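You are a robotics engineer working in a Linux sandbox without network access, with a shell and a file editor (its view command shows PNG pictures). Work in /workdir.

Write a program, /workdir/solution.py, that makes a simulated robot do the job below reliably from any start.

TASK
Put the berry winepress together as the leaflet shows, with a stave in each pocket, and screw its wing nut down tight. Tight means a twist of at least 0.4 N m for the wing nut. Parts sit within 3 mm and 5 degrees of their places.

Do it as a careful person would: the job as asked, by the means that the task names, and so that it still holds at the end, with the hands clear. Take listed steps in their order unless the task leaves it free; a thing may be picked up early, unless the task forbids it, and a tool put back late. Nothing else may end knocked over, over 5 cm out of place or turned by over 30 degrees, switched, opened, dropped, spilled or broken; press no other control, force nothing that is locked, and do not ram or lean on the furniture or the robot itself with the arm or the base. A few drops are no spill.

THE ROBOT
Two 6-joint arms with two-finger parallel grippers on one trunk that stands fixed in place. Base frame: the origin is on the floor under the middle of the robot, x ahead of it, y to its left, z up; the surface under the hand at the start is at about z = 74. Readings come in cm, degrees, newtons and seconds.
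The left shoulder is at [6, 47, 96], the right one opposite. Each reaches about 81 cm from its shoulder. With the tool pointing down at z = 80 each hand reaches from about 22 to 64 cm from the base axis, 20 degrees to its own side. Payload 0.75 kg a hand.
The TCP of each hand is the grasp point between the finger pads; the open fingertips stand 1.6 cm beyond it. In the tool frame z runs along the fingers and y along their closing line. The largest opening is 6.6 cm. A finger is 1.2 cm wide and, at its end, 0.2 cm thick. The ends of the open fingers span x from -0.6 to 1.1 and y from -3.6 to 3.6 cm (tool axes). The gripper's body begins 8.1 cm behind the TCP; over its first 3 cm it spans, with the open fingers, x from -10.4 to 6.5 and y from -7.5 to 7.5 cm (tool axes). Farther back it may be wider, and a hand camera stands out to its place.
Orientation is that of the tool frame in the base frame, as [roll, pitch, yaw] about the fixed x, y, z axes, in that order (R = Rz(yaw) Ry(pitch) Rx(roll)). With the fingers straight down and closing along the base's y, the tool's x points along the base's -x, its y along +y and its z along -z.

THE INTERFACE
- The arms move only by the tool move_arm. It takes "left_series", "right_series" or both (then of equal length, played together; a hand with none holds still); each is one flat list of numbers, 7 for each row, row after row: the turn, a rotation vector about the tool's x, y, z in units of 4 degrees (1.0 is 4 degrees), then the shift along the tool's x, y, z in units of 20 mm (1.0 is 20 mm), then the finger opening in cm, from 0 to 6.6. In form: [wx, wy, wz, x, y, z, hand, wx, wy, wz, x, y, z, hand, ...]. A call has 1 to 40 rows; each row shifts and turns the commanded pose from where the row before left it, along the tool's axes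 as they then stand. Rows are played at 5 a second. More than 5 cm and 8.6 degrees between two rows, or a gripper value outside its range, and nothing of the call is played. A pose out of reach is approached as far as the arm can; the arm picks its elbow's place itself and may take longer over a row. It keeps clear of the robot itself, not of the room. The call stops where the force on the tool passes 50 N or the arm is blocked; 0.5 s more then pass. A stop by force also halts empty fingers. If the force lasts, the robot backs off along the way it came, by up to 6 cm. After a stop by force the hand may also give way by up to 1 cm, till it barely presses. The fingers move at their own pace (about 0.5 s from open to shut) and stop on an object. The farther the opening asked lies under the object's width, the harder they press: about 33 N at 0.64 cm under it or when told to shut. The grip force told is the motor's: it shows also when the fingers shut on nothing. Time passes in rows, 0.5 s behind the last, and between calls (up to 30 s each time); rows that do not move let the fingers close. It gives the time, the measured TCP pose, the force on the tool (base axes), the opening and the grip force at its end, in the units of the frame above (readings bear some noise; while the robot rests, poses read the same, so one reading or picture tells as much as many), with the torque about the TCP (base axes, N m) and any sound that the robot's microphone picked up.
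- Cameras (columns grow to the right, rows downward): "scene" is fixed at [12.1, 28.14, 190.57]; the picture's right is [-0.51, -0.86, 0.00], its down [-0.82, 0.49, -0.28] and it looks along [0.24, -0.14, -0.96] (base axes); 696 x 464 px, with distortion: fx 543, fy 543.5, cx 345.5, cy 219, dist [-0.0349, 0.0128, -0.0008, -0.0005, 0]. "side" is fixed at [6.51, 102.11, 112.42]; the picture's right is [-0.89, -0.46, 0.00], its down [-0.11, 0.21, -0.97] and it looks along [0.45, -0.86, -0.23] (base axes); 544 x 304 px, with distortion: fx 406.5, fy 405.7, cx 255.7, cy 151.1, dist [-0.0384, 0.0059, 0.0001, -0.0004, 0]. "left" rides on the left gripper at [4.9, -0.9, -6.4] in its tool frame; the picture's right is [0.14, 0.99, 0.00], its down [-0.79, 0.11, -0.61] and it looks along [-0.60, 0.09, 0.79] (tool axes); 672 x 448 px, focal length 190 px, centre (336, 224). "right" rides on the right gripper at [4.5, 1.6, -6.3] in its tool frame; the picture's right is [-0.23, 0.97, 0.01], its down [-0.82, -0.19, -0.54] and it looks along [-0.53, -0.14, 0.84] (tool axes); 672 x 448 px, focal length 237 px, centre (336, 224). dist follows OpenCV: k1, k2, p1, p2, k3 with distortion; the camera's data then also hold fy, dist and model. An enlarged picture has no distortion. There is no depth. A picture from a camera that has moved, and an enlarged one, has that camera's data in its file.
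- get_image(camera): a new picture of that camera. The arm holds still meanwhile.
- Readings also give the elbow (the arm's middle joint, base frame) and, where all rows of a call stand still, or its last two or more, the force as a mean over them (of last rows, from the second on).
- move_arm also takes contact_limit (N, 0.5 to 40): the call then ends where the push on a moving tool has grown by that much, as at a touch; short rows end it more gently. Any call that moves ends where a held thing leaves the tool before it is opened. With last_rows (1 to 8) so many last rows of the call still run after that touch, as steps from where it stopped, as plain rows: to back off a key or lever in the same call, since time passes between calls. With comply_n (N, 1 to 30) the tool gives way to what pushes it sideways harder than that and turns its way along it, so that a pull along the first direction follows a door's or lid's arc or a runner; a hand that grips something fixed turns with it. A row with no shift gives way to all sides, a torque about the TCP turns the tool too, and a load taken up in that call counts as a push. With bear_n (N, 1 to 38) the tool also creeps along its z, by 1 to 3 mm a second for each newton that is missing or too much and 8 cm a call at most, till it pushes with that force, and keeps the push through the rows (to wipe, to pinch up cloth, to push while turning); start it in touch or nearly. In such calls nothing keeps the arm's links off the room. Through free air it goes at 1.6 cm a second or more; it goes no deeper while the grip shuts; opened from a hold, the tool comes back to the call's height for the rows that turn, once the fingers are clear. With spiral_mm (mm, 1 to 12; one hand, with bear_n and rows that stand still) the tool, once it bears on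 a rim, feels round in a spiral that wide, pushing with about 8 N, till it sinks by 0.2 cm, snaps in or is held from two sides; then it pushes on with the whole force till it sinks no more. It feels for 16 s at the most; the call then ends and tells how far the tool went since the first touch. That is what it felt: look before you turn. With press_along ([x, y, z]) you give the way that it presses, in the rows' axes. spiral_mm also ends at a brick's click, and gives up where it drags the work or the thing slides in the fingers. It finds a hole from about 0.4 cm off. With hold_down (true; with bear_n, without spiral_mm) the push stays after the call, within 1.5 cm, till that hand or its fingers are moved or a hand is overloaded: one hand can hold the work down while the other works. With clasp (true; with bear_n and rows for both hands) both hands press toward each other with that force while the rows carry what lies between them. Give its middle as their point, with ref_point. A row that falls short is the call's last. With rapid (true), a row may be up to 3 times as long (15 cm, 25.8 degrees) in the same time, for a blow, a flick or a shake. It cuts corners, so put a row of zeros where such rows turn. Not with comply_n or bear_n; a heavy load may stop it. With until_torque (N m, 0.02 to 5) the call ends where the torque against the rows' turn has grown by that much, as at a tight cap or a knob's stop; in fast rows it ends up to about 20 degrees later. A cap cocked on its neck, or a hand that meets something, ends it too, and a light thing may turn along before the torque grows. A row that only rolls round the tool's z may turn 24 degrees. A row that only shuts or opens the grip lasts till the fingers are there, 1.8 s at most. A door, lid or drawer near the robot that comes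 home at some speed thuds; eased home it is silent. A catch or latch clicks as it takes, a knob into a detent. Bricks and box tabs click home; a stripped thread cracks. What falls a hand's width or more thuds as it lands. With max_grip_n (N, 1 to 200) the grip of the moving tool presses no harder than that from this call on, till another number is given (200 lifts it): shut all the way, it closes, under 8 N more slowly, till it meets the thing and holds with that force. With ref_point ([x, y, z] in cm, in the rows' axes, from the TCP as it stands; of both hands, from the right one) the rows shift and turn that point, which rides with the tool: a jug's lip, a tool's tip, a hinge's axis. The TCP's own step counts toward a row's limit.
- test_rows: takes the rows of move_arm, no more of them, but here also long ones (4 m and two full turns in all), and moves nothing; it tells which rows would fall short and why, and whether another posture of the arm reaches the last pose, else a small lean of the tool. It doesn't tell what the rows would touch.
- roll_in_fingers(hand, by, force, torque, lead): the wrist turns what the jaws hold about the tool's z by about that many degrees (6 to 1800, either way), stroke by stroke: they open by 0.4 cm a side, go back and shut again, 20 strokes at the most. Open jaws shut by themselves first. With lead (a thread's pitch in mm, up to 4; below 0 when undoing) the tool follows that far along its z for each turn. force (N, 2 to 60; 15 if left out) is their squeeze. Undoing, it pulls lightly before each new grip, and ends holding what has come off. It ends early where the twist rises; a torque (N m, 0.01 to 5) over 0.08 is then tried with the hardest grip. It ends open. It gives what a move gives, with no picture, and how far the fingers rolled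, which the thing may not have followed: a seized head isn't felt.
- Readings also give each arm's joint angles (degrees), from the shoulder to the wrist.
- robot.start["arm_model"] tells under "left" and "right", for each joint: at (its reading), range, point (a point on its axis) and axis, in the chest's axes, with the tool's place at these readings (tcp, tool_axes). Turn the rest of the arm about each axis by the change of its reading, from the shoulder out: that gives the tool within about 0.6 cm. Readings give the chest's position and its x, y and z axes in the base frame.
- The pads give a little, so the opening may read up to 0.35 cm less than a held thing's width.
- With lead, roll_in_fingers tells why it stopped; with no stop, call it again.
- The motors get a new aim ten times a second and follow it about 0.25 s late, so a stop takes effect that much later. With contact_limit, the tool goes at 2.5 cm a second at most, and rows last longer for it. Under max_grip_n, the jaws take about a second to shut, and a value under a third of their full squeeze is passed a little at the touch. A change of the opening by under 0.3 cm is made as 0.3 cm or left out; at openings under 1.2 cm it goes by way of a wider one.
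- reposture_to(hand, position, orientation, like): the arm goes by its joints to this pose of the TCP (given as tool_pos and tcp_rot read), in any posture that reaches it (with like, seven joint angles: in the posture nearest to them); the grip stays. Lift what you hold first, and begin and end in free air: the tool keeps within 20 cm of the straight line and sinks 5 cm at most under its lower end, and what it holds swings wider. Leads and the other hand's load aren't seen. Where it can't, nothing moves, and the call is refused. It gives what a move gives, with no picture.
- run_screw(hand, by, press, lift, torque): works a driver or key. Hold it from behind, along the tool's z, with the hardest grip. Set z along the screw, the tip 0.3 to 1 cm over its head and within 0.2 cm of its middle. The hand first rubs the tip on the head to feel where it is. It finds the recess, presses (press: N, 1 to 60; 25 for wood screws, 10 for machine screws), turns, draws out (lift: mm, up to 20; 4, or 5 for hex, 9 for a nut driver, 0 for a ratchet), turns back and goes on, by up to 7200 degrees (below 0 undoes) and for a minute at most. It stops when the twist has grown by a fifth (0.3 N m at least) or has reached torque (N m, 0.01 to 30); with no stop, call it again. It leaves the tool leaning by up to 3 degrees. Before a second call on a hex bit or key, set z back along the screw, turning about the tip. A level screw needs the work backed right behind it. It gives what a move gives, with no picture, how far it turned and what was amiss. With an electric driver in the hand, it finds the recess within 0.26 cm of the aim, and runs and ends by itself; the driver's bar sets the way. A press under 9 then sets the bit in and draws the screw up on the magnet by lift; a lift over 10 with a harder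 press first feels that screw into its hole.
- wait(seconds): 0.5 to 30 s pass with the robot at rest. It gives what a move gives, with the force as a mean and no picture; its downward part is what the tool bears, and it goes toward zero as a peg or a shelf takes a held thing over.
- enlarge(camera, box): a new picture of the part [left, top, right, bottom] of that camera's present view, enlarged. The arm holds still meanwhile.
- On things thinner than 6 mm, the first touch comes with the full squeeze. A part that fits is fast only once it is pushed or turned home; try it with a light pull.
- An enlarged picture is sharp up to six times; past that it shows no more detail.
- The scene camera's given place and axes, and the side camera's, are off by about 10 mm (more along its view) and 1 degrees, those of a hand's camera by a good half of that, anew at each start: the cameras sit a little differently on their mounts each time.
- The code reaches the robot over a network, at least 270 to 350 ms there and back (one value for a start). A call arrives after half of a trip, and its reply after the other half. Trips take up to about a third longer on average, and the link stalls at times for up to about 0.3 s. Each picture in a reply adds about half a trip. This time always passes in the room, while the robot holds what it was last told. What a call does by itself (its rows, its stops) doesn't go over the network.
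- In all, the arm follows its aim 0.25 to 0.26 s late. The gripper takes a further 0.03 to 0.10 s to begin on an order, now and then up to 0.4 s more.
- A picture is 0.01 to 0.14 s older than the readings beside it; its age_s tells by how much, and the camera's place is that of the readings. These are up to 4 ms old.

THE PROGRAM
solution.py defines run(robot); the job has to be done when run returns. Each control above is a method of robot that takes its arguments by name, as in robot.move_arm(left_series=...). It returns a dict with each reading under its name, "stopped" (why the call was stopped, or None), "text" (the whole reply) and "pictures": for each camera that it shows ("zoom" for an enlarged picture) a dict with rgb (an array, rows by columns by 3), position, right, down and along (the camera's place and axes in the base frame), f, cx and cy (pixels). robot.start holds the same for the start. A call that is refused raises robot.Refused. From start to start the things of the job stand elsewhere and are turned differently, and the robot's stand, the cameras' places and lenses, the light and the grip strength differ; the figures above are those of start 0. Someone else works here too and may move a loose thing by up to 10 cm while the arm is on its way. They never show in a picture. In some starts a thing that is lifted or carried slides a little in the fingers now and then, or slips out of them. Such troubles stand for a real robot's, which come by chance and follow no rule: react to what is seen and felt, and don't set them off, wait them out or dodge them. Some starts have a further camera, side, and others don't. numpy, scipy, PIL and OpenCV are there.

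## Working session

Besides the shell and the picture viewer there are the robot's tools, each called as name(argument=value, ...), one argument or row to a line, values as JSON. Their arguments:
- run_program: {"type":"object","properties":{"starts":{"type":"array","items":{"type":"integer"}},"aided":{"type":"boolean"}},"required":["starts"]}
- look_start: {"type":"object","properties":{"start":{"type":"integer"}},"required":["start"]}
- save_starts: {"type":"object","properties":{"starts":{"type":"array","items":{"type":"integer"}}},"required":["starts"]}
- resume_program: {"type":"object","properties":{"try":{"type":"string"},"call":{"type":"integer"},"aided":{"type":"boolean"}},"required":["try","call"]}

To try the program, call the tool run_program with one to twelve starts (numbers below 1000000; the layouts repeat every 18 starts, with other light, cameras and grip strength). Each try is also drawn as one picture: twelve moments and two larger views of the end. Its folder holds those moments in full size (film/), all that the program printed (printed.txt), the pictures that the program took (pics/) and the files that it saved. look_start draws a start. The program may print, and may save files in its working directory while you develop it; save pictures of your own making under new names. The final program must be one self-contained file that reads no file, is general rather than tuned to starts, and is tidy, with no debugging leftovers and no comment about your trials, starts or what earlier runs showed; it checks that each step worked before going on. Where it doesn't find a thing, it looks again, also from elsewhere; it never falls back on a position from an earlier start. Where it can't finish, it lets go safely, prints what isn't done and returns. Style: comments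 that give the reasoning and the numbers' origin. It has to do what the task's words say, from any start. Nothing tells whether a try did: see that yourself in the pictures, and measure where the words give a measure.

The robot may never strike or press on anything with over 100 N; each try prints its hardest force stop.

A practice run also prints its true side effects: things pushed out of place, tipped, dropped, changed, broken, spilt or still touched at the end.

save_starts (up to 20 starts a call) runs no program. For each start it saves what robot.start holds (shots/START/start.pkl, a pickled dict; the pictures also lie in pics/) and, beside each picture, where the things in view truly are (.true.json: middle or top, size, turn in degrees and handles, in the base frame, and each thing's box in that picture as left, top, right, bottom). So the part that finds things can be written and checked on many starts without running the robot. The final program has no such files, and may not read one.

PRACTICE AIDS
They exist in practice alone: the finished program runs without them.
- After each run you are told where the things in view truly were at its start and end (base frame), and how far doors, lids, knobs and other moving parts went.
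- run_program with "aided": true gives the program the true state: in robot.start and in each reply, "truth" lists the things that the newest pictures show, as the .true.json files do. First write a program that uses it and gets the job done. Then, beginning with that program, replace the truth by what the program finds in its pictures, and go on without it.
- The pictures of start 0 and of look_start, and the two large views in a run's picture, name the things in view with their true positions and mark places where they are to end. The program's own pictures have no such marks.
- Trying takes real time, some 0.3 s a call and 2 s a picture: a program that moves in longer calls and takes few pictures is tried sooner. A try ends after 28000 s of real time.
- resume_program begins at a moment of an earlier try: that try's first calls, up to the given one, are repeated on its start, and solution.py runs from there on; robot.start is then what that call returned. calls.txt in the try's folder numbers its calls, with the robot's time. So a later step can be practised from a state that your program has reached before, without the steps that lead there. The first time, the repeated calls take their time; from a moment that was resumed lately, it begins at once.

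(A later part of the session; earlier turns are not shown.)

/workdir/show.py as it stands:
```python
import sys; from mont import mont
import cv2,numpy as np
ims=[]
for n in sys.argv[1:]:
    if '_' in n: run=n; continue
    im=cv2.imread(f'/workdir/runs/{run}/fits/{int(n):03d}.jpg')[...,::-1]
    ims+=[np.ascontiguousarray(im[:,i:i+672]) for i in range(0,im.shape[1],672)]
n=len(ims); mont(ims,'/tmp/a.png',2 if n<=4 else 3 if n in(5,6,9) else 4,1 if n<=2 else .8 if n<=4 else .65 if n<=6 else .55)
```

```bash
cd /workdir && cat src/80_skills.py src/85_nut.py
```

```text
# --------------------------------------------------------------------------
# Skills: taking a part, seeing how it sits in the fingers, putting it in.
# --------------------------------------------------------------------------

# Places of the left hand from which its camera watches the other's work: one out of
# that one's reach, and two that see the press some 30 degrees farther round.
POSTS = np.array([(30, 42, 106), (54, 46, 102), (24, 20, 108)])


class Fitter:
    def __init__(self, bench):
        self.bench = bench

    def watch(self, arm, T, post=POSTS[0]):
        """Parks an arm with its camera on the pose T."""
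        place = post * np.sign(arm.shoulder)
        sight = T[:3, 3] - place
        tilt = np.arctan2(norm(sight[:2]), -sight[2])
        q = np.clip(arm.posture(pose(rot_z(bearing(sight)) @ rot_y(np.pi - tilt), place)), LOWEST, HIGHEST)
        worker = apply(self.bench.other(arm).tool(), np.outer([0, -HAND], UP))
        if norm(q - arm.goal) > 0.3 and norm(worker - place).min() > 26:      # each hand is 13 cm round
            self.bench.travel(arm, q, 3)
            arm.fingers(WIDE)
        if arm.correction is None:      # from so far off, the calibrated camera still errs by up to 0.3 cm
            arm.correction = self.bench.correction(arm, 1)

    def rise(self, arm):
        """Lifts the hand straight up until its load and its open fingers are clear of everything."""
        T, points = arm.tool(arm.goal), np.vstack([arm.points(), arm.hand.points(WIDE)])
        heights = np.arange(0, self.bench.relief(BERTH).depth(T, points) + BERTH + 1, 0.5)
        reachable = leeway(arm.posture(shifted(T, heights[:, None] * UP))) > min(leeway(arm.goal), 0) - 3 * DEG
        if reachable[1:2].any():
            arm.line(shifted(T, heights[np.logical_and.accumulate(reachable)].max() * UP))

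    def peer(self, arm, T, thing):
        """Goes to the tool pose T or, where the camera of a leaning hand would look past the
        thing, as far back from there and dipped as brings it into the picture."""
        ahead, relief = unit(T[:3, 2] * [1, 1, 0]), self.bench.relief(BERTH)
        q = arm.posture(T)
        for back in range(2, 16, 2):
            _, down, along = apply(inv(arm.camera(q)) @ thing.T, thing.body.centre)
            V = pose(rot_of(np.cross(UP, ahead) * 2 * back * DEG) @ T[:3, :3], T[:3, 3] - back * ahead)
            farther = arm.posture(shifted(V, max(relief.depth(V, arm.points()) + BERTH, 0) * UP))
            if -down < 0.7 * along or leeway(farther) < 0:      # the pictures end at 0.95 or more
                break
            q = farther
        self.bench.travel(arm, q)

    def look(self, arm, thing, guesses, slack):
        """Fits a thing to close-ups by both hands' cameras, which see it from two sides.
        Each guess is tried with a wide and a narrow search, as the wide one may
        take an edge for its near neighbour."""
        views = [camera.view(surroundings(thing.body, guesses[0], 1.5)) for camera in (arm, self.bench.other(arm))]
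        others, best = self.bench.scenery(views[0], thing), Fit(guesses[0])
        for T in guesses:
            fits = [refine(views, thing.body, T, slack, others, reaches) for reaches in (NEAR, NEAR[-3:])]
            best = max(best, *fits, key=lambda fit: fit.score)
            if best.score > FOUND:
                break
        trace("fit", "look", views, thing.body, best, others)
        if best.score < 0.2:        # in two views at once, a wrong fit finds a tenth of the edges and a right one a third
            raise Trouble(f"the {thing.name} is not seen where it should be")
        return best

    def group(self, thing):
        """The things that move as one with a thing, and their body in the frame of the first."""
        bench = self.bench
        for rack in bench.standing():
            if rack.name == "rack":
                slots = (rack.T @ slot_poses(bench.scale))[:, :3, 3]
                staves = [stave for stave in bench.standing(rack) if norm(slots - stave.T[:3, 3]).min() < 0.7]
                if thing in (rack, *staves):
                    return [rack, *staves], loaded_rack_body(bench.scale, [inv(rack.T) @ stave.T for stave in staves])
        return [thing], thing.body

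    def sight(self, arm, thing):
        """Corrects a thing's pose from a close-up by the hand that is about to take it."""
        things, body = self.group(thing)
        T = things[0].T
        within = [inv(T) @ member.T for member in things]
        view = arm.view(surroundings(body, T, 2))
        others = self.bench.scenery(view, *things)
        level = pose(T[:3, :3].T, body.centre)
        slack = about(level, [0.8, 0.8, 0.1, 0.004, 0.004, 0.06])
        fit = refine([view], body, sweep(view, body, T, 1.4, others)[1], slack, others, prior=T)
        trace("fit", "take", [view], body, fit, others)
        fit = perched(view, body, fit, others) or fit
        trace("  moved by", untwist(inv(T) @ fit.T))
        for member in things:
            member.T = None
        T = fit.T if fit.score > SEEN else self.bench.search(things[0].name, body)
        for member, place in zip(things, within):
            member.T = None if T is None else T @ place
        if T is not fit.T:
            raise Trouble(f"the {thing.name} was no longer in its place")

    def grip(self, move):
        """Grips a thing.  Gives False, with nothing touched, if a closer look calls for a new plan."""
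        bench, arm, thing, grasp = self.bench, move.arm, move.thing, move.grasp
        self.watch(bench.other(arm), move.place.T)
        thing.T, arm.opening = move.pose, WIDE
        self.peer(arm, shifted(move.pose @ grasp.T, move.lift * UP), thing)
        if move.place.holds(thing):
            self.check(arm, thing, thing.T)
        else:
            self.sight(arm, thing)
        T = thing.T @ grasp.T
        if norm((T - move.pose @ grasp.T)[:3, 3]) > 0.6 or move.place.has(thing):
            return False
        bench.travel(arm, arm.posture(shifted(T, move.lift * UP)))
        arm.opening = grasp.opening
        for height in (2.2, 0):
            arm.line(shifted(T, height * UP), 0.5 + height / 4)
            arm.settle(shifted(T, height * UP), PAD, 0.12)
        width = arm.fingers(0)
        trace("  gripped", width, round(grasp.width, 2), arm.miss(T, PAD))
        if not -0.45 < width - grasp.width < 0.3:       # the pads give by up to 0.35 cm
            arm.fingers(grasp.opening)
            raise Trouble(f"the fingers missed the {thing.name}")
        hold = inv(arm.tool()) @ thing.T
        arm.load, arm.grasp = thing, grasp
        arm.hold = shifted(hold, -apply(hold @ grasp.T, PAD) * [0, 1, 0])       # the fingers centre it
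        return True

    def lift(self, arm):
        """Lifts the load.  If it lies with its edge under the tray, it comes out sideways first."""
        bench, thing, T = self.bench, arm.load, arm.tool(arm.goal)
        points = apply(inv(bench.base.T) @ thing.T, thing.body.points) / bench.scale
        under = TRAY_RADIUS + 0.4 - norm(points[:, :2]).min()
        if under > 0 and points[:, 2].min() < 1:
            T = shifted(T, under * unit((thing.T - bench.base.T)[:3, 3]) + 0.15 * UP)
            arm.line(T, 0.3)
        arm.line(shifted(T, 2 * UP), 0.4)
        self.rise(arm)

    def inspect_hold(self, arm, posts=()):
        """Measures how the load sits in the fingers, from further posts too while its
        foot is unsure.  Gives how far that was from where it was thought to be."""
        tool, foot = arm.tool(), arm.hold[:3, 3]
        slack = about(inv(arm.hold) @ pose(p=PAD), [0.4, 0.1, 0.4, 0.04, 0.1, 0.04])
        swings = pose(rot_y(np.array([0, -15, 15, -30, 30, -45, 45]) * DEG), PAD) @ pose(p=-PAD)
        guesses = np.vstack([shifted(tool @ swings @ arm.hold, -sunk * UP) for sunk in (0, 0.7, 1.4, 2.1)])
        fit = self.look(arm, arm.load, guesses, slack)
        for post in posts:
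            if fit.spread[:2].max() > 0.11:     # a third of what the chamfers take in
                self.watch(self.bench.other(arm), fit.T, post)
                fit = min(fit, self.look(arm, arm.load, [fit.T], slack), key=lambda fit: fit.spread[:2].max())
        trace("  slid", untwist(pose(p=-PAD) @ inv(tool) @ fit.T @ inv(arm.hold) @ pose(p=PAD)) / [1, 1, 1, DEG, DEG, DEG], round(fit.score, 2), fit.spread[:3])
        arm.hold = inv(tool) @ fit.T
        arm.grasp = arm.grasp.as_held(arm.hold)
        return norm(arm.hold[:3, 3] - foot)

    def bring(self, arm, place):
        """Carries the load over a place.  Gives its pose there, and how far above that to let go."""
        planned = None
        while planned is not arm.grasp:
            planned = arm.grasp
            access = Planner(self.bench, arm.load, [arm], [planned]).access(place, False)
            cost, T, lift, fall = (x[0, 0] for x in access)
            if not np.isfinite(cost):
                raise Trouble(f"the {arm.load.name} cannot be put down as it is held")
            self.bench.travel(arm, arm.posture(shifted(T @ planned.T, lift * UP)))
            self.inspect_hold(arm)
        trace("  over place: lift %.1f fall %.2f" % (lift, fall))
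        return T, fall

    def lower(self, arm, T, entry, height):
        """Lowers the load into its counterpart, to a height above the pose T."""
        def go(z, step):
            tool = shifted(T, z * UP) @ inv(arm.hold)
            arm.line(tool, step)
            return tool, arm.hold[:3, 3]

        def foot():
            return (arm.tool() @ arm.hold - T)[:3, 3]

        for _ in range(4):
            aim = entry + 0.5
            arm.settle(*go(aim + 0.8, 0.8), 0.3)
            arm.settle(*go(aim, 0.3))
            if self.inspect_hold(arm, POSTS[1:] if entry else ()) > 0.1:
                arm.settle(*go(aim, 0.3))
            # Sliding freely, the arm lags by 0.5 cm at most.  At 0.8 cm it presses with some 9 N.
            while foot()[2] > height + 0.15 and foot()[2] - aim < 0.8:
                aim -= min(foot()[2] - height, 1.6)
                go(aim, 0.12 if foot()[2] > entry else 0.3)
                trace("  down", round(aim, 2), foot(), arm.reading("force"))
            if foot()[2] - aim > 0.4:
                go(foot()[2] - 0.25, 1)     # or the hand would spring down as it lets go
            self.inspect_hold(arm)
            if norm(foot()[:2]) < 0.4 and foot()[2] < np.clip(entry - 0.35, 0.3, height + 2):
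                return
        raise Trouble(f"the {arm.load.name} does not go in")

    def check(self, arm, thing, T):
        """Lifts the hand off a thing that should be at the pose T, and looks at where it is."""
        thing.T = T
        self.rise(arm)
        arm.fingers(WIDE)
        self.peer(arm, arm.tool(arm.goal), thing)
        thing.T = None      # lost, unless it is seen
        thing.T = self.look(arm, thing, shifted(T, np.outer([0, 1, 2], UP)), [0.2, 0.2, 0.5, 0.04, 0.04, 0.04]).T
        trace("  sits", untwist(inv(T) @ thing.T) / [1, 1, 1, DEG, DEG, DEG])

    def let_go(self, arm, T):
        thing = arm.load
        arm.fingers(arm.grasp.release)
        arm.load = None
        self.check(arm, thing, T)

    def put(self, arm, place):
        T, fall = self.bring(arm, place)
        self.lower(arm, T, place.entry, fall if place.entry else -0.3)      # on the table, until it touches
        self.let_go(arm, T)

    def press(self, arm, place):
        """Presses home a load that has stuck short of its seat."""
        T = min(place.poses[place.costs == 0], key=lambda T: norm(turn_of(inv(T) @ arm.load.T)))
        tool = T @ inv(arm.hold)
        for push in (0, 8, 16, 0):      # the hoop, which fits tightest, goes home under 7 to 15 N
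            arm.follow([arm.posture(tool)], push)
            trace("  pressed", push, arm.miss(tool, PAD), arm.miss(tool, arm.hold[:3, 3]), arm.reading("force"))
        self.let_go(arm, T)
# --------------------------------------------------------------------------
# The wing nut.  So far out, a leaning hand cannot go round with it, so it is
# started in the fingers, run down with a fingertip on its wings, and gripped
# again for the last twist.
# --------------------------------------------------------------------------

PITCH = 0.175       # cm a turn
TIGHT = 1.1         # N m as read: the 0.4 asked for, up to 0.3 of friction in the reading, and a reserve


class Nut:
    def __init__(self, fitter, seat):
        self.fitter, self.bench, self.seat = fitter, fitter.bench, seat
        self.thing = self.bench.named("wing nut")[0]

    def height(self):
        return self.thing.T[2, 3] - self.seat.T[2, 3]

    def on_spindle(self):
        return self.thing.T is not None and norm((self.thing.T - self.seat.T)[:2, 3]) < 0.4

    def start(self, arm):
        """Sets the held nut on the spindle, whose cone takes 0.37 cm of it, and turns
        it on under a light push, as far as the arm goes with ease."""
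        fitter, turns = self.fitter, np.arange(45, -61, -3) * DEG
        poses = shifted(fitter.bring(arm, self.seat)[0], (self.seat.entry - 0.37) * UP) @ pose(rot_z(turns))
        costs = sum(strain(arm.posture(shifted(poses, z * UP) @ inv(arm.hold))) for z in (0, 2))
        easy = (costs < min(costs[turns == 0]) + 4) | (turns == 0)
        stretches = np.cumsum(~easy)
        poses = poses[easy & (stretches == stretches[turns == 0])]
        arm.line(shifted(poses[0], 2 * UP) @ inv(arm.hold))
        fitter.lower(arm, shifted(poses[0], -UP), 1.55, 0.8)
        postures = arm.posture(poses @ inv(arm.hold))
        arm.follow(postures, 4)
        arm.follow(postures[-1:])
        trace("  nut turned", (arm.tool() @ arm.hold - poses[0])[:3, 3], len(poses) * 3)
        fitter.let_go(arm, poses[-1])

    def look(self, arm, yaw):
        """Measures the nut's pose, given about where its wings point."""
        thing = self.thing
        guesses = pose(rot_z(yaw + np.array([0, -25, 25, -50, 50, -75, 75]) * DEG), thing.T[:3, 3])
        thing.T = None      # lost, unless it is seen
        thing.T = self.fitter.look(arm, thing, guesses, [0.1, 0.1, 0.2, 0.01, 0.01, 0.2]).T
        trace("  nut height %.3f yaw %.1f" % (self.height(), yaw_of(thing.T) / DEG))

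    def stroke(self, step):
        """With shut fingers, pushes a wing clockwise on the half circle that leads
        away from the arm.  Gives whether the nut went along all the way."""
        bench, centre, s = self.bench, self.thing.T[:3, 3], self.bench.scale
        arm = min(bench.arms, key=lambda arm: norm(centre - arm.shoulder))
        away = bearing(centre - arm.shoulder)
        # The fingers push from 16 degrees behind the wing's middle, and come down 30 degrees behind it.
        first = away + (yaw_of(self.thing.T) - away - 25 * DEG) % np.pi + 55 * DEG
        angles = np.append(np.arange(first, away + 17 * DEG, -8 * DEG), away + 15 * DEG)
        tilts = np.array([30, 36, 42, 48])[:, None] * DEG
        tips = centre + rot_z(angles) @ (s * np.array([3.4, 0, 2.2]))
        ways = pose(rot_z(away) @ rot_y(np.pi - tilts), tips) @ pose(p=-TIP * UP)
        costs = strain(arm.posture(shifted(ways, 3 * UP))).max(1) + np.arange(len(tilts)) / 2
        if not np.isfinite(costs.min()):
            raise Trouble("the wing nut is out of reach")
        way = ways[costs.argmin()]
        self.fitter.watch(bench.other(arm), self.thing.T)
        arm.opening = 0
        bench.travel(arm, arm.posture(shifted(way[0], 3.5 * UP)), 1.0)
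        arm.line(way[0], 0.6)
        arm.settle(way[0], TIP * UP, 0.2)
        for k in range(1, len(way), step):
            arm.follow(arm.posture(way[k:k + step]))
            reached = bearing(apply(arm.tool(), TIP * UP) - centre)
            lag, force = wrap(reached - angles[k:k + step][-1]), norm(arm.reading("force"))
            trace("  push", round((reached - away) / DEG) % 360, "lag %.1f force %.0f" % (lag / DEG, force))
            # A free nut holds the fingers back by 7 degrees at most, and friction reads as up to 28 N.
            free = lag < 14 * DEG and force < 36
            if not free:
                break
        back = way[np.abs(wrap(angles - reached - 8 * DEG)).argmin()]
        arm.line(back)
        arm.line(shifted(back, 3.5 * UP))
        if self.on_spindle():
            self.look(arm, reached - 16 * DEG)
        else:
            self.thing.T = None     # on the table it slides as it turns
        return free

    def twist(self):
        """Grips the hub and turns it clockwise.  Where the pads slip, the fingers come
        to bear on the wings 40 degrees on.  Gives whether the nut got tight."""
        bench, s, options = self.bench, self.bench.scale, []
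        turns = np.arange(24, -121, -4) * DEG
        poses = pose(rot_z(yaw_of(self.thing.T)), self.seat.T[:3, 3] + max(self.height(), 0) * UP)
        for arm, tilt, half in product(bench.arms, (24, 33, 41, 48), (0, np.pi)):
            grasp = Grasp(s * UP, half, tilt * DEG, 0, 3 * s, WIDE, 0)
            way = poses @ pose(rot_z(turns)) @ grasp.T
            costs = strain(arm.posture(way)) + strain(arm.posture(shifted(way, 4.5 * UP)))
            for k in np.flatnonzero(np.isfinite(costs) & (turns > -56 * DEG)):
                end = k + np.logical_and.accumulate(np.isfinite(costs[k:])).sum()
                short = max(turns[end - 1] / DEG + 76, 0) + 3 * max(7 - (end - k), 0)
                options.append((costs[k] + grasp.cost + abs(turns[k] / DEG + 16) / 8 + short / 2, arm, way[k:end]))
        if not options:
            raise Trouble("neither hand can grip the wing nut")
        cost, arm, way = min(options, key=lambda option: option[0])
        trace("  twist", arm.name, round(cost, 1), len(way))
        self.fitter.watch(bench.other(arm), self.thing.T)
        arm.fingers(WIDE)
        bench.travel(arm, arm.posture(shifted(way[0], 4.5 * UP)))
        arm.line(way[0], 0.5)
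        arm.settle(way[0], PAD, 0.15)
        arm.fingers(0)
        for T in way[1:]:
            arm.line(T, 0.3)
            torque = arm.reading("ft_torque")[2]
            trace("  torque", torque, arm.reading("force"), arm.width())
            if torque > TIGHT:
                break
        arm.fingers(WIDE)
        self.fitter.rise(arm)
        self.look(arm, yaw_of(self.thing.T) - 15 * DEG)
        return torque > TIGHT

    def screw(self):
        """Runs the nut down and tightens it."""
        for _ in range(int(2 * max(self.height(), 0) / PITCH) + 8):
            # Small steps over the last turn and a half let the fingers meet the seat gently.
            if not self.stroke(1 if self.height() < 1.5 * PITCH else 8) and self.twist():
                if self.height() > 0.3:
                    raise Trouble("the wing nut binds above its seat")
                return
        raise Trouble("the wing nut does not get tight")
```

```bash
cd /workdir && cat src/90_run.py; cat dev/full.py; cat build.py; cat res.sh sm.sh tr.sh
```

```text
# --------------------------------------------------------------------------
# The job.
# --------------------------------------------------------------------------

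# The leaflet's steps, with the height of each part's underside over the table.
STACK = {"drain disc": DECK, "stave": POCKET_FLOOR, "hoop": POCKET_FLOOR + STAVE_LENGTH - 1.3,
         "pressing plate": DECK + 1.8, "spacer block": DECK + 5.4, "thrust collar": DECK + 8.0, "wing nut": DECK + 9.2}

# A picture or a plan with nothing usable in it can make the arithmetic fail; that is met like any other trouble.
SETBACKS = (Trouble, ArithmeticError, IndexError, ValueError, cv2.error)


class Job:
    def __init__(self, bench):
        self.bench, self.fitter = bench, Fitter(bench)
        s, self.seats = bench.scale, {}
        for name, height in STACK.items():
            T = shifted(bench.base.T, s * height * UP)
            if name == "stave":
                poses = T @ pose(rot_z(np.arange(18, 360, 36) * DEG)) @ pose(rot_z(90 * DEG), (s * POCKET_RADIUS, 0, 0))
                self.seats[name] = [Place(T, 2, s * (DECK - height), 1.45 * s, 3 * DEG) for T in poses]
            elif name == "hoop":
                self.seats[name] = [Place(T, 2, 1.3 * s, 0.3)]
            else:
                self.seats[name] = [Place(T, 24, s * (SPINDLE_TOP - height), 2.0)]
        self.grasps = {name: grasps_for(name, s) for name in STACK}
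        self.nut, self.tight, self.presses = Nut(self.fitter, self.seats["wing nut"][0]), False, 0

    def empty_seats(self, name):
        if name == "wing nut" and self.nut.on_spindle():
            return []
        return [seat for seat in self.seats[name] if not any(map(seat.has, self.bench.named(name)))]

    def loose(self, name):
        return [thing for thing in self.bench.named(name) if not any(seat.has(thing) for seat in self.seats[name])]

    def find(self, thing):
        """Searches for a lost part.  It may have fallen into a seat, or back into its rack.
        In a seat it is taken to stand high, so that it gets looked at and pressed home."""
        bench = self.bench
        nests = [shifted(seat.T, 0.3 * UP) for seat in self.empty_seats(thing.name)]
        if thing.name == "stave":
            nests += [T for rack in bench.standing() if rack.name == "rack" for T in rack.T @ slot_poses(bench.scale)]
        taken = np.array([other.T[:3, 3] for other in bench.standing()])
        thing.T = bench.search(thing.name, nests=[T for T in nests if norm(taken - T[:3, 3]).min() > 0.7])

    def set_down(self, arm):
        """Stands a load on the table, if need be without seeing how it is held."""
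        thing, planner = arm.load, Planner(self.bench, arm.load, [arm], [arm.grasp])
        spot = min(self.bench.spots(thing), key=lambda spot: planner.access(spot, False).cost.min())
        try:
            self.fitter.put(arm, spot)
        except Trouble:
            if arm.load is not None and not arm.has_lost_load():
                tool = planner.access(spot, False).pose[0, 0] @ arm.grasp.T
                self.bench.travel(arm, arm.posture(shifted(tool, 8 * UP)))
                arm.line(tool)
                arm.fingers(WIDE)
            arm.load = thing.T = None

    def free_hands(self):
        """After a step that did not work: leaves both hands empty, open and clear of everything."""
        for arm in self.bench.arms:
            if arm.has_lost_load():
                arm.load.T, arm.load = None, None
            if arm.load is not None:
                self.fitter.rise(arm)
                self.set_down(arm)
            elif arm.opening == 0:
                arm.fingers(arm.width() + 0.6)
            self.fitter.rise(arm)
            arm.fingers(WIDE)

    def plan(self, name):
        """The next move for a kind of part."""
        bench, seats, grasps = self.bench, self.empty_seats(name), self.grasps[name]
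        for thing in bench.things:
            if thing.T is None and thing.name in STACK:
                self.find(thing)
        things = [thing for thing in self.loose(name) if thing.T is not None]
        if not things:
            raise Trouble(f"a {name} is not to be found")
        planner = Planner(bench, things[0], bench.arms, grasps)
        sources = [planner.access(place_of(thing), True) for thing in things]
        # Staves are shared out so that each pocket gets one that an arm can bring there, and
        # the pocket that has most to lose once its neighbours are filled comes first.
        filled = copy(bench)
        filled.things = bench.things + [Thing(name, bench.kit[name], seat.T) for seat in seats]
        taking = np.array([source.cost for source in sources]) + [grasp.cost for grasp in grasps]
        now, later = (np.minimum([(taking + p.access(seat, False).cost).min((1, 2)) for seat in seats], 40)
                      for p in (planner, Planner(filled, things[0], bench.arms, grasps)))
        pairs = linear_sum_assignment(now + 0.3 * np.minimum(later - now, 8))
        k, t = (index[(later - 0.9 * now)[pairs].argmax()] for index in pairs)
        move = planner.first_move(things[t], sources[t], seats[k], bench.spots(things[t]) if now[k, t] > 16 else [])
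        trace("PLAN", name, self.seats[name].index(seats[k]), "%.1f" % move.cost, move.arm.name, move.grasp.tag, "" if move.place is seats[k] else move.place.T[:3, 3])
        return move

    def plan_press(self, seat, thing):
        """The grip on a stuck part, at the side that stands highest."""
        bench, moves = self.bench, []
        planner = Planner(bench, thing, bench.arms, self.grasps[thing.name])
        for T in place_of(thing).poses:
            access = planner.access(Place(T, 1), True)
            for (a, g), cost in np.ndenumerate(access.cost):
                grasp = planner.grasps[g]
                higher = T[2, :2] @ apply(grasp.T, PAD)[:2]
                moves.append(Move(cost + grasp.cost - 20 * higher, thing, bench.arms[a], grasp, T, access.lift[a, g], seat))
        move = min(moves, key=lambda move: move.cost)
        trace("PRESS", thing.name, "%.1f" % move.cost, move.arm.name, move.grasp.tag, apply(inv(seat.T) @ move.pose @ move.grasp.T, PAD))
        return move

    def review(self):
        """Looks at whether all staves still stand in their pockets, as the hoop will hide them."""
        for arm in self.bench.arms:
            self.fitter.watch(arm, self.seats["hoop"][0].T)
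        for stave in self.bench.named("stave"):
            T, stave.T = stave.T, None
            fit = self.fitter.look(arm, stave, shifted(T, np.outer([0, 1, 2], UP)), [0.1, 0.1, 0.5, 0.02, 0.02, 0.02])
            if fit.score > FOUND:
                stave.T = T if norm((fit.T - T)[:3, 3]) < 0.3 else fit.T      # it was measured from closer by

    def steps_left(self):
        return [name for name in STACK if self.empty_seats(name) or name == "wing nut" and not self.tight]

    def advance(self, name):
        """Makes one move toward getting a kind of part in place."""
        trace("state", self)
        if not self.empty_seats(name):
            self.nut.screw()
            self.tight = True
            hoop = self.bench.named("hoop")[0]      # it has play, and the fingers have worked close to it since
            self.fitter.check(self.bench.arms[0], hoop, hoop.T)
            return
        stuck = [pair for pair in product(self.empty_seats(name), self.loose(name)) if Place.holds(*pair)]
        # What four pushes have not brought home is taken out and put in anew.
        self.presses = self.presses + 1 if stuck and self.presses < 4 else 0
        if name == "hoop" and not stuck:
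            self.review()
            name = self.steps_left()[0]
        move = self.plan_press(*stuck[0]) if self.presses else self.plan(name)
        move.place.within = max(move.place.within, 0.18 + 0.025 * self.presses)
        if not np.isfinite(move.cost):
            if name != "wing nut":
                raise Trouble(f"no hand can bring the {name} to its place")
            self.nut.stroke(8)      # far out, it can be gripped only with its wings in line with the arm
            return
        try:
            self.carry_out(move)
        except Trouble:
            move.grasp.cost += 1.5      # so that a grasp which keeps failing gives way to another
            raise

    def carry_out(self, move):
        if not self.fitter.grip(move):
            return
        if self.presses:
            return self.fitter.press(move.arm, move.place)
        self.fitter.lift(move.arm)
        if move.place is self.nut.seat:
            return self.nut.start(move.arm)
        self.fitter.put(move.arm, move.place)

    def work(self):
        """Goes on through troubles, within reason: if all goes well, the job takes 17 moves."""
        troubles, troubled = Counter(), False
        for _ in range(100):
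            stage = sum(len(self.empty_seats(name)) for name in STACK)
            if not self.steps_left() or troubles[stage] > 7:
                break
            try:
                if troubled:
                    self.free_hands()
                troubled = False
                self.advance(self.steps_left()[0])
            except SETBACKS as trouble:
                trace("TROUBLE", trouble)
                print(f"A step did not work: {trouble}.")
                troubles[stage], troubled = troubles[stage] + 1, True

    def withdraw(self):
        for _ in range(3):
            try:
                self.free_hands()
                return self.bench.fold()
            except SETBACKS as trouble:
                print(f"The hands did not get clear: {trouble}.")


def run(robot):
    bench = Bench(robot)
    for _ in range(2):
        try:
            bench.survey()
            break
        except SETBACKS as trouble:
            print(f"The survey did not work: {trouble}.")
    else:
        print("Nothing is put together.")
        return
    job = Job(bench)
    job.work()
    job.withdraw()
    trace("END", job)
    print(f"Not done: {', '.join(job.steps_left())}." if job.steps_left() else "The press is together and its nut is tight.")
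import sys; sys.path.insert(0,'/workdir/dev')
from harness import *
run=guarded(dv.run)
import glob,re
def build(pattern='/workdir/src/[0-9]*.py'):
    return '\n\n'.join(open(f).read() for f in sorted(glob.glob(pattern)))
def final():
    return re.sub(r'(?m)^ *trace\(.*\n','',build())
if __name__=='__main__':
    s=final(); compile(s,'solution.py','exec'); assert 'trace' not in s
    open('/workdir/solution.py','w').write(s); print(len(s.split('\n')),'lines; long:',[i+1 for i,l in enumerate(s.split('\n')) if len(l)>120])
#!/bin/bash
sed "s/RUN/$1/; s/CALL/$2/g" ${3:-dev/resume.py} > solution.py
#!/bin/bash
for d in runs/$1*; do echo "== $d"; grep -E "TROUBLE|!!|PRESS|END|Error|crowding ([2-9]|[1-9][0-9])|PLAN.*\] *$" $d/trace.txt | grep -v '!!.*held thing' | cut -c1-130 | head -12; echo $(grep -B1 "  twist" $d/trace.txt | cut -d']' -f2) n=$(grep -c torque $d/trace.txt) $(grep -A40 "  twist" $d/trace.txt | grep -B1 "nut height" | grep -v fit| cut -d']' -f2) $(grep torque $d/trace.txt | tail -1); done
#!/bin/bash
# last N lines of a trace without fits and tracebacks
grep -E '^\[' runs/$1/trace.txt | grep -vE "fit [0-9]+ look|state saved|Traceback" | tail -n ${2:-20} | cut -c1-150
```

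```bash
cd /workdir && cat dev/harness.py; cat dev/droptest.py; cat dev/resume.py; cat solution.py; cat dr.sh
```

```text
# development wrapper: runs src with a trace that logs and draws
import sys; sys.path.insert(0,'/workdir/dev')
import dv, time, traceback
from dv import *
class H: log=None; truth=None; n=0; fits=[]; bench=None; calls=0; miss=[]; t=0; keep=True
def say(*a):
    if H.log is None: H.log=open('trace.txt','w')
    if H.miss: m=H.miss; H.miss=[]; say('   settle',len(m),m[0],m[-1])
    print('[%d]'%H.calls,*a,file=H.log,flush=True)
def trace(kind,*a):
    if kind=='picture':
        H.calls+=1
        if a[1].get('truth'): H.truth=a[1]['truth']
    elif kind=='call':
        H.calls+=1; r=a[2]; H.t=r['time_s']
        extra=[l for l in r['text'].split('\n') if not l.startswith(('left_','right_','time_s','chest','left joints','right joints','stops so far'))]
        if r['stopped'] or extra: say('!!',a[0],extra,[r[h+'_force'] for h in SHOULDERS])
    elif kind=='fit':
        tag,views,body,fit,others=a; H.n+=1; os.makedirs('fits',exist_ok=True)
        name=([k for k,b in H.bench.kit.items() if b is body]+['?'])[0]
        say('  fit',H.n,tag,name,'%.2f'%fit.score,fit.count,fit.T[:3,3],'yaw %.1f lean %.1f'%(yaw_of(fit.T)/DEG,lean_of(fit.T)/DEG),'sd',fit.spread[:3])
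        ims=[cv2.resize(draw(v,body,fit.T,others,txt='%d %s %.2f'%(H.n,tag,fit.score)),(672,448)) for v in views]
        cv2.imwrite('fits/%03d.jpg'%H.n,np.hstack(ims)[...,::-1])
        if H.keep: pickle.dump(dict(tag=tag,name=name,body=body,s=H.bench.scale,T=fit.T,others=others,views=[(dict(rgb=v.rgb,f=v.f,cx=v.middle[0]+.5,cy=v.middle[1]+.5),v.T,v.q) for v in views]),open('fits/%03d.pkl'%H.n,'wb'))
    elif kind=='miss': H.miss.append(a[0])
    elif kind=='candidate': pass
    elif kind=='bench': H.bench=a[0]
    elif kind=='grasp': a[0].tag=a[1]
    elif kind=='travel':
        if a[1]>0: say('  travel',a[0].name,'crowding %.1f'%a[1],a[2:])
    elif kind=='calibrated':
        x=a[0]; say('calibrated',x[:3],'yaw %.1f scale %.4f left %.2f n %d'%(x[3]/DEG,x[4],a[1],a[2]))
        for e in x[5:].reshape(2,-1): say('   ',e[:6]/DEG,e[6:9],e[9:12]/DEG,e[12:15],e[15:]/DEG)
    elif kind=='state': H.bench=a[0].bench; save_state(None)
    elif kind=='TROUBLE' and not isinstance(a[0],Trouble): say('TROUBLE Error',traceback.format_exc())
    elif kind=='END': judge(a[0])
    else: say(kind,*a)
def judge(J):
    b=J.bench; b.scene.view(); out=[]; ds=[]
    for t in H.truth or []:
        if t['name'] in J.seats:
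            c=b.kit[t['name']].centre; ds.append((t,min((t['centre']-apply(s.T,c) for s in J.seats[t['name']]),key=norm)))
    if not ds: return say('END t',H.t,J.steps_left())
    m=np.median([d for t,d in ds if t['name']!='stave' and norm(d)<2]or[0],0)
    for t,d in ds:
        tilt=min(t['tilt'],180-t['tilt'])
        if norm(d-m)>.2 or tilt>3: out.append('%s %.2f %d'%(t['name'],norm(d-m),tilt))
    say('END t',H.t,J.steps_left(),len(ds),m,out)
dv.trace=trace
def save_state(job):
    b=H.bench; robot=b.link.robot; b.link.robot=None; rd=b.link.reading; b.link.reading=None
    pt=[(t,t.patch,t.mapped_at) for t in b.things]
    for t in b.things: t.patch=t.mapped_at=None
    if getattr(b,'chart',None): b.chart.rgb=b.chart.looks=None
    os.makedirs('states',exist_ok=True); pickle.dump((job,b,robot.start['pictures'],H.calls),open('states/%d.pkl'%H.calls,'wb'))
    for t,p,m in pt: t.patch,t.mapped_at=p,m
    b.link.robot=robot; b.link.reading=rd; say('state saved at t',H.t)
def upgrade(b):
    c=b.chart; c.top=c.bare|widened(np.isfinite(cast([(t.body,t.T) for t in b.standing()],c.eye,c.places.reshape(-1,3)-c.eye)[0]).reshape(c.bare.shape),2)
def load_state(robot,path):
    job,b,pics,H.calls=pickle.load(open(path,'rb')); robot.start['pictures']=pics
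    b.link.robot=robot; b.link.reading=robot.wait(seconds=.5); H.calls+=1; H.bench=b
    b.kit=kit_bodies(b.scale)
    for t in b.things: t.body=b.kit[t.name]
    for a in b.arms: a.hand=Hand(a.mount[:3,3]); a.trim=np.zeros((2,6)); a.correction=None
    if not hasattr(b.chart,'top'):
        import glob; b0=pickle.load(open(min(glob.glob(os.path.dirname(path)+'/*.pkl'),key=lambda p:int(os.path.basename(p)[:-4])),'rb'))[1]; upgrade(b0); b.chart=b0.chart; b.add('spout',b.base.T)
    return job
def guarded(f):
    def run(robot):
        try: f(robot)
        except Exception: say(traceback.format_exc()); print('EXC',traceback.format_exc()[-150:])
    return run
H.drop_at=None
def with_drops(when):
    """when(thing) gives the delay after which a lifted thing is let slip, or None"""
    send0,lift0=Arm.send,Fitter.lift
    def lift(self,arm):
        d=when(arm.load); H.drop_at=None if d is None else H.t+d
        lift0(self,arm)
    def send(self,rows):
        if self.load is not None and H.drop_at is not None:
            k=max(int((H.drop_at-H.t-.5)/.2),0)
            if k<len(rows):
                H.drop_at=None; w=min(self.width()+.7,WIDE); rows=rows+[[0]*7]*2
                rows=rows[:k]+[r[:6]+[w] for r in rows[k:k+2]]+[[0]*6+[w]]*3
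                self.link.call('move_arm',**{self.name+'_series':np.ravel(rows).tolist()})
                say('INJECT',self.load.name,(self.tool()@self.hold)[:3,3]); self.forget_command(); self.opening=w
                self.grasp=copy(self.grasp); self.grasp.width=99
                raise Trouble('injected')
        send0(self,rows)
    Arm.send,Fitter.lift=send,lift
def true_of(name,b):
    return [t for t in H.truth if t['name']==name]
import sys; sys.path.insert(0,'/workdir/dev')
from harness import *
@guarded
def run(robot):
    load_state(robot,'/workdir/runs/RUN/states/CALL.pkl'); J=Job(H.bench); b=H.bench; rng=np.random.default_rng(CALL)
    with_drops(lambda t:rng.uniform(4.5,6.8)); names=list(STACK)[2:]
    for name in names*4:
        t=b.named(name)[0]
        if name not in names: continue
        for _ in range(3):
            try:
                m=J.plan(name)
                if np.isfinite(m.cost): J.carry_out(m)
            except Trouble as e:
                say('TROUBLE',e); J.free_hands()
                if t.T is None: break
        if t.T is not None: say('RES',name,'not dropped'); names.remove(name); continue
        save_state(None); n=H.calls; J.find(t); b.fold(); b.scene.view(); tr=true_of(name,b)
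        h=tr and tr[0]['centre'][2]-b.table-t.body.centre[2]
        say('RES',n,name,tr and np.array(tr[0]['centre'][:2]),tr and 'h %.1f tilt %d'%(h,tr[0]['tilt']),None if t.T is None or not tr else apply(t.T,t.body.centre)-tr[0]['centre'])
        if t.T is None or not tr or h>.5 or tr[0]['tilt']>5:
            names.remove(name)
            if not tr: b.things.remove(t)
            else: t.T=pose(p=np.array(tr[0]['centre'])-t.body.centre)
import sys; sys.path.insert(0,'/workdir/dev')
from harness import *
@guarded
def run(robot):
    load_state(robot,'/workdir/runs/RUN/states/CALL.pkl'); Job(H.bench).work()
    H.bench.fold()
import sys; sys.path.insert(0,'/workdir/dev')
from harness import *
@guarded
def run(robot):
    load_state(robot,'/workdir/runs/046_start33/states/729.pkl'); b=H.bench
    for t in b.things:
        if t.name in list(STACK)[2:]: t.T=None
    b.named('wing nut')[0].T=pose(p=(64.1,-29,b.table))
    J=Job(b); J.tight=True; J.nut.on_spindle=lambda:True
    J.work(); J.withdraw(); judge(J)
#!/bin/bash
grep -E "RES|INJECT|TROUBLE" runs/$1*/trace.txt | grep -v injected | cut -d' ' -f2- | awk '/INJECT/{sub(/INJECT [a-z ]*/,""); p=$0; next}{print p,$0; p=""}' | tr -s ' ' | cut -c1-120 | head -${2:-30}
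```

```bash
cd /workdir && grep -E '^\[' runs/047_start33/trace.txt | grep -E "examine|perched|TROUBLE|PLAN|candidate" | tail -n 60 | cut -c1-170; ls runs | tail -30
```

```text
[865]   fit 78 perched spacer block 0.18 148 [65.54 53.39 77.21] yaw 69.3 lean 98.6 sd [0.24 0.95 0.21]
[866]   fit 79 examine spacer block 0.11 160 [ 91.19 -68.12  76.53] yaw -2.1 lean 90.0 sd [1.87 2.7  1.22]
[866]   fit 80 perched spacer block 0.13 159 [ 90.46 -66.87  77.65] yaw 16.1 lean 89.5 sd [0.75 0.58 0.37]
[867]   fit 81 examine spacer block 0.11 154 [ 91.53 -56.38  76.71] yaw -1.7 lean 90.0 sd [1.89 2.74 0.99]
[867]   fit 82 perched spacer block 0.13 156 [ 90.4  -57.06  78.29] yaw 16.9 lean 89.4 sd [0.77 0.59 0.32]
[868]   fit 83 examine spacer block 0.10 159 [ 91.02 -73.1   76.45] yaw -2.7 lean 90.0 sd [1.97 2.82 1.37]
[868]   fit 84 perched spacer block 0.11 173 [ 90.26 -72.42  77.56] yaw -10.3 lean 81.3 sd [0.34 0.8  0.54]
[872]   fit 85 examine spacer block 0.07 133 [89.04 51.78 74.94] yaw 32.3 lean 90.0 sd [3.06 1.81 0.13]
[872]   fit 86 perched spacer block 0.09 145 [86.44 50.05 74.45] yaw 35.8 lean 72.9 sd [0.88 0.46 0.2 ]
[873]   fit 87 examine spacer block 0.09 179 [ 92.03 -45.    76.86] yaw 74.9 lean 90.0 sd [1.41 1.32 2.56]
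[873]   fit 88 perched spacer block 0.09 176 [ 89.7  -43.17  78.45] yaw 93.3 lean 97.5 sd [0.49 0.65 0.74]
[874]   fit 89 examine spacer block 0.08 169 [85.08 54.59 75.58] yaw -179.2 lean 90.0 sd [1.4  0.9  0.76]
[874]   fit 90 perched spacer block 0.09 168 [83.07 53.47 76.92] yaw 162.9 lean 89.6 sd [0.87 0.27 0.41]
[875]   fit 91 examine spacer block 0.09 183 [ 92.04 -41.53  76.95] yaw 89.5 lean 90.0 sd [1.93 1.36 2.2 ]
[875]   fit 92 perched spacer block 0.08 178 [ 89.77 -39.79  78.41] yaw 88.4 lean 92.9 sd [0.68 0.51 0.69]
[876]   fit 93 examine spacer block 0.11 170 [82.97 53.43 75.48] yaw 87.9 lean 90.0 sd [1.29 1.47 2.01]
[876]   fit 94 perched spacer block 0.12 173 [80.94 52.56 76.55] yaw 105.8 lean 83.1 sd [0.51 0.37 0.75]
[877]   fit 95 examine spacer block 0.08 178 [ 92.45 -38.38  76.78] yaw 78.0 lean 90.0 sd [1.42 1.48 2.72]
[877]   fit 96 perched spacer block 0.06 178 [ 90.67 -35.88  78.02] yaw 96.1 lean 95.4 sd [0.51 0.63 0.76]
[881]   fit 97 examine spacer block 0.19 163 [50.8  54.95 75.89] yaw 87.6 lean 90.0 sd [0.17 0.55 0.31]
[881]   fit 98 perched spacer block 0.19 156 [50.25 54.61 77.12] yaw 91.5 lean 74.6 sd [0.15 0.45 0.44]
[882]   fit 99 examine spacer block 0.13 165 [72.71 55.18 75.6 ] yaw -139.4 lean 90.0 sd [1.04 0.98 0.53]
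[882]   fit 100 perched spacer block 0.12 172 [70.74 54.85 77.06] yaw -137.3 lean 110.4 sd [0.55 0.39 0.49]
[883]   fit 101 examine spacer block 0.14 163 [71.71 53.77 77.  ] yaw 87.5 lean 90.0 sd [0.25 0.84 0.96]
[883]   fit 102 perched spacer block 0.16 165 [70.3  53.45 78.32] yaw 87.8 lean 90.3 sd [0.19 0.63 0.61]
[884]   fit 103 examine spacer block 0.11 166 [78.08 54.07 75.05] yaw 87.8 lean 90.0 sd [0.33 1.11 1.41]
[884]   fit 104 perched spacer block 0.13 163 [75.71 53.95 75.81] yaw 96.1 lean 100.9 sd [0.34 0.66 0.55]
[885]   fit 105 examine spacer block 0.03 181 [90.03 53.46 72.53] yaw -0.0 lean 0.0 sd [2.68 0.45 1.83]
[885]   fit 106 perched spacer block 0.09 180 [86.62 54.42 72.47] yaw -0.4 lean 19.9 sd [0.93 0.1  0.43]
[886]   fit 107 examine spacer block 0.08 167 [83.69 53.86 74.9 ] yaw 87.4 lean 90.0 sd [0.49 1.6  2.14]
[886]   fit 108 perched spacer block 0.10 166 [80.95 53.94 75.05] yaw 87.5 lean 89.9 sd [0.21 0.64 0.75]
[891]   fit 109 examine spacer block 0.11 91 [ 92.52 -50.55  76.56] yaw 66.0 lean 90.0 sd [0.37 1.67 3.01]
[891]   fit 110 perched spacer block 0.13 91 [ 90.31 -49.49  77.96] yaw 66.2 lean 90.7 sd [0.35 0.56 0.87]
[892]   fit 111 examine spacer block 0.07 177 [ 92.11 -70.44  76.34] yaw 75.1 lean 90.0 sd [1.15 1.34 2.48]
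[892]   fit 112 perched spacer block 0.05 165 [ 89.88 -68.24  77.54] yaw 85.4 lean 106.7 sd [0.34 0.73 0.65]
[893]   fit 113 examine spacer block 0.06 174 [ 92.06 -67.05  76.49] yaw 93.7 lean 90.0 sd [1.47 1.03 1.56]
[893]   fit 114 perched spacer block 0.05 175 [ 90.34 -64.58  77.63] yaw 92.2 lean 92.8 sd [0.61 0.51 0.66]
[894]   fit 115 examine spacer block 0.06 174 [ 91.58 -64.84  76.83] yaw 93.4 lean 90.0 sd [1.53 1.12 1.73]
[894]   fit 116 perched spacer block 0.06 178 [ 89.48 -63.08  78.21] yaw 92.8 lean 93.0 sd [0.59 0.48 0.62]
[895]   fit 117 examine spacer block 0.06 186 [ 92.23 -60.09  76.46] yaw 62.6 lean 90.0 sd [0.32 1.17 2.21]
[895]   fit 118 perched spacer block 0.07 189 [ 90.04 -58.69  77.89] yaw 62.0 lean 92.5 sd [0.29 0.53 0.84]
[896]   fit 119 examine spacer block 0.09 174 [ 91.97 -57.26  76.78] yaw 84.0 lean 90.0 sd [1.14 1.35 2.27]
[896]   fit 120 perched spacer block 0.08 171 [ 90.16 -55.11  77.96] yaw 65.4 lean 92.1 sd [0.54 0.41 0.76]
[900]   fit 121 examine spacer block 0.56 108 [ 53.23 -17.7   76.35] yaw 124.0 lean 90.0 sd [0.06 0.41 0.37]
[900]   fit 122 perched spacer block 0.48 125 [ 52.4  -18.24  77.51] yaw 139.9 lean 93.4 sd [0.14 0.5  0.39]
[900] TROUBLE the spacer block was no longer in its place
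[902] PLAN spacer block 0 inf left (0, 0, 0, 5.5, 0) 
[902] TROUBLE no hand can bring the spacer block to its place
[904] PLAN spacer block 0 inf left (0, 0, 0, 5.5, 0) 
[904] TROUBLE no hand can bring the spacer block to its place
[906] PLAN spacer block 0 inf left (0, 0, 0, 5.5, 0) 
[906] TROUBLE no hand can bring the spacer block to its place
[908] PLAN spacer block 0 inf left (0, 0, 0, 5.5, 0) 
[908] TROUBLE no hand can bring the spacer block to its place
[910] PLAN spacer block 0 inf left (0, 0, 0, 5.5, 0) 
[910] TROUBLE no hand can bring the spacer block to its place
[912] PLAN spacer block 0 inf left (0, 0, 0, 5.5, 0) 
[912] TROUBLE no hand can bring the spacer block to its place
[914] PLAN spacer block 0 inf left (0, 0, 0, 5.5, 0) 
[914] TROUBLE no hand can bring the spacer block to its place
034_start26
035_start27
035_start28
035_start30
035_start31
035_start35
035_start54
036_start31
037_start31
038_start23
038_start29
038_start32
038_start33
038_start34
038_start38
038_start39
038_start44
038_start46
038_start49
038_start55
038_start72
039_start29
040_start29
041_start44
042_start44
043_start29
044_start29
045_start34
046_start33
047_start33
```

```bash
cd /workdir && grep -E '^\[' runs/047_start33/trace.txt | grep -E "spacer" | awk '{for(i=1;i<=NF;i++) if($i ~ /^0\.[0-9][0-9]$/ && $i>0.25){print; break}} /TROUBLE|PLAN/{print}' | grep -E "(block 0\.[3-9])|TROUBLE|PLAN" | head -30 | cut -c1-150; python show.py 047_start33 121
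```

```text
[767]   fit 24 perched spacer block 0.32 146 [60.18 53.44 77.97] yaw 87.0 lean 111.9 sd [0.43 0.9  0.06]
[776]   fit 35 examine spacer block 0.30 60 [ 48.21 -10.84  85.59] yaw -2.2 lean 0.0 sd [1.11 0.89 1.19]
[787]   fit 52 perched spacer block 0.55 159 [48.95 51.81 77.09] yaw 10.8 lean 74.0 sd [0.59 0.67 0.04]
[850] PLAN spacer block 0 3.4 left (0, 48, 0, 5.5, 0) 
[856]   fit 70 perched spacer block 0.61 157 [47.81 52.93 78.86] yaw 85.0 lean 89.8 sd [0.48 0.25 0.04]
[856] PLAN spacer block 0 3.6 left (0, 48, 0, 5.5, 0) 
[900]   fit 121 examine spacer block 0.56 108 [ 53.23 -17.7   76.35] yaw 124.0 lean 90.0 sd [0.06 0.41 0.37]
[900]   fit 122 perched spacer block 0.48 125 [ 52.4  -18.24  77.51] yaw 139.9 lean 93.4 sd [0.14 0.5  0.39]
[900] TROUBLE the spacer block was no longer in its place
[902] PLAN spacer block 0 inf left (0, 0, 0, 5.5, 0) 
[902] TROUBLE no hand can bring the spacer block to its place
[904] PLAN spacer block 0 inf left (0, 0, 0, 5.5, 0) 
[904] TROUBLE no hand can bring the spacer block to its place
[906] PLAN spacer block 0 inf left (0, 0, 0, 5.5, 0) 
[906] TROUBLE no hand can bring the spacer block to its place
[908] PLAN spacer block 0 inf left (0, 0, 0, 5.5, 0) 
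[908] TROUBLE no hand can bring the spacer block to its place
[910] PLAN spacer block 0 inf left (0, 0, 0, 5.5, 0) 
[910] TROUBLE no hand can bring the spacer block to its place
[912] PLAN spacer block 0 inf left (0, 0, 0, 5.5, 0) 
[912] TROUBLE no hand can bring the spacer block to its place
[914] PLAN spacer block 0 inf left (0, 0, 0, 5.5, 0) 
[914] TROUBLE no hand can bring the spacer block to its place
```

View /tmp/a.png

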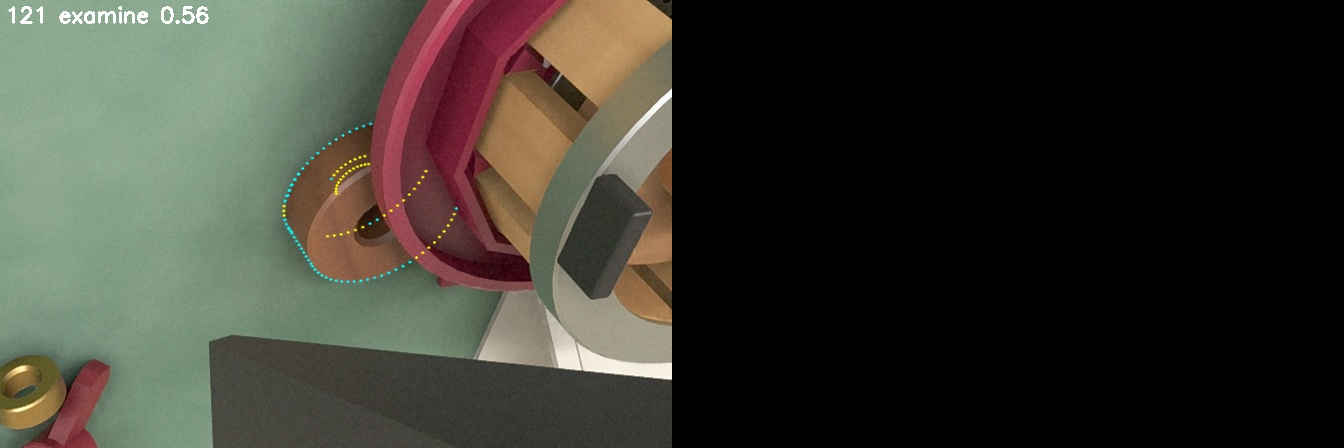

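```bash
cd /workdir && python show.py 047_start33 52 70
```

```text
(no output)
```

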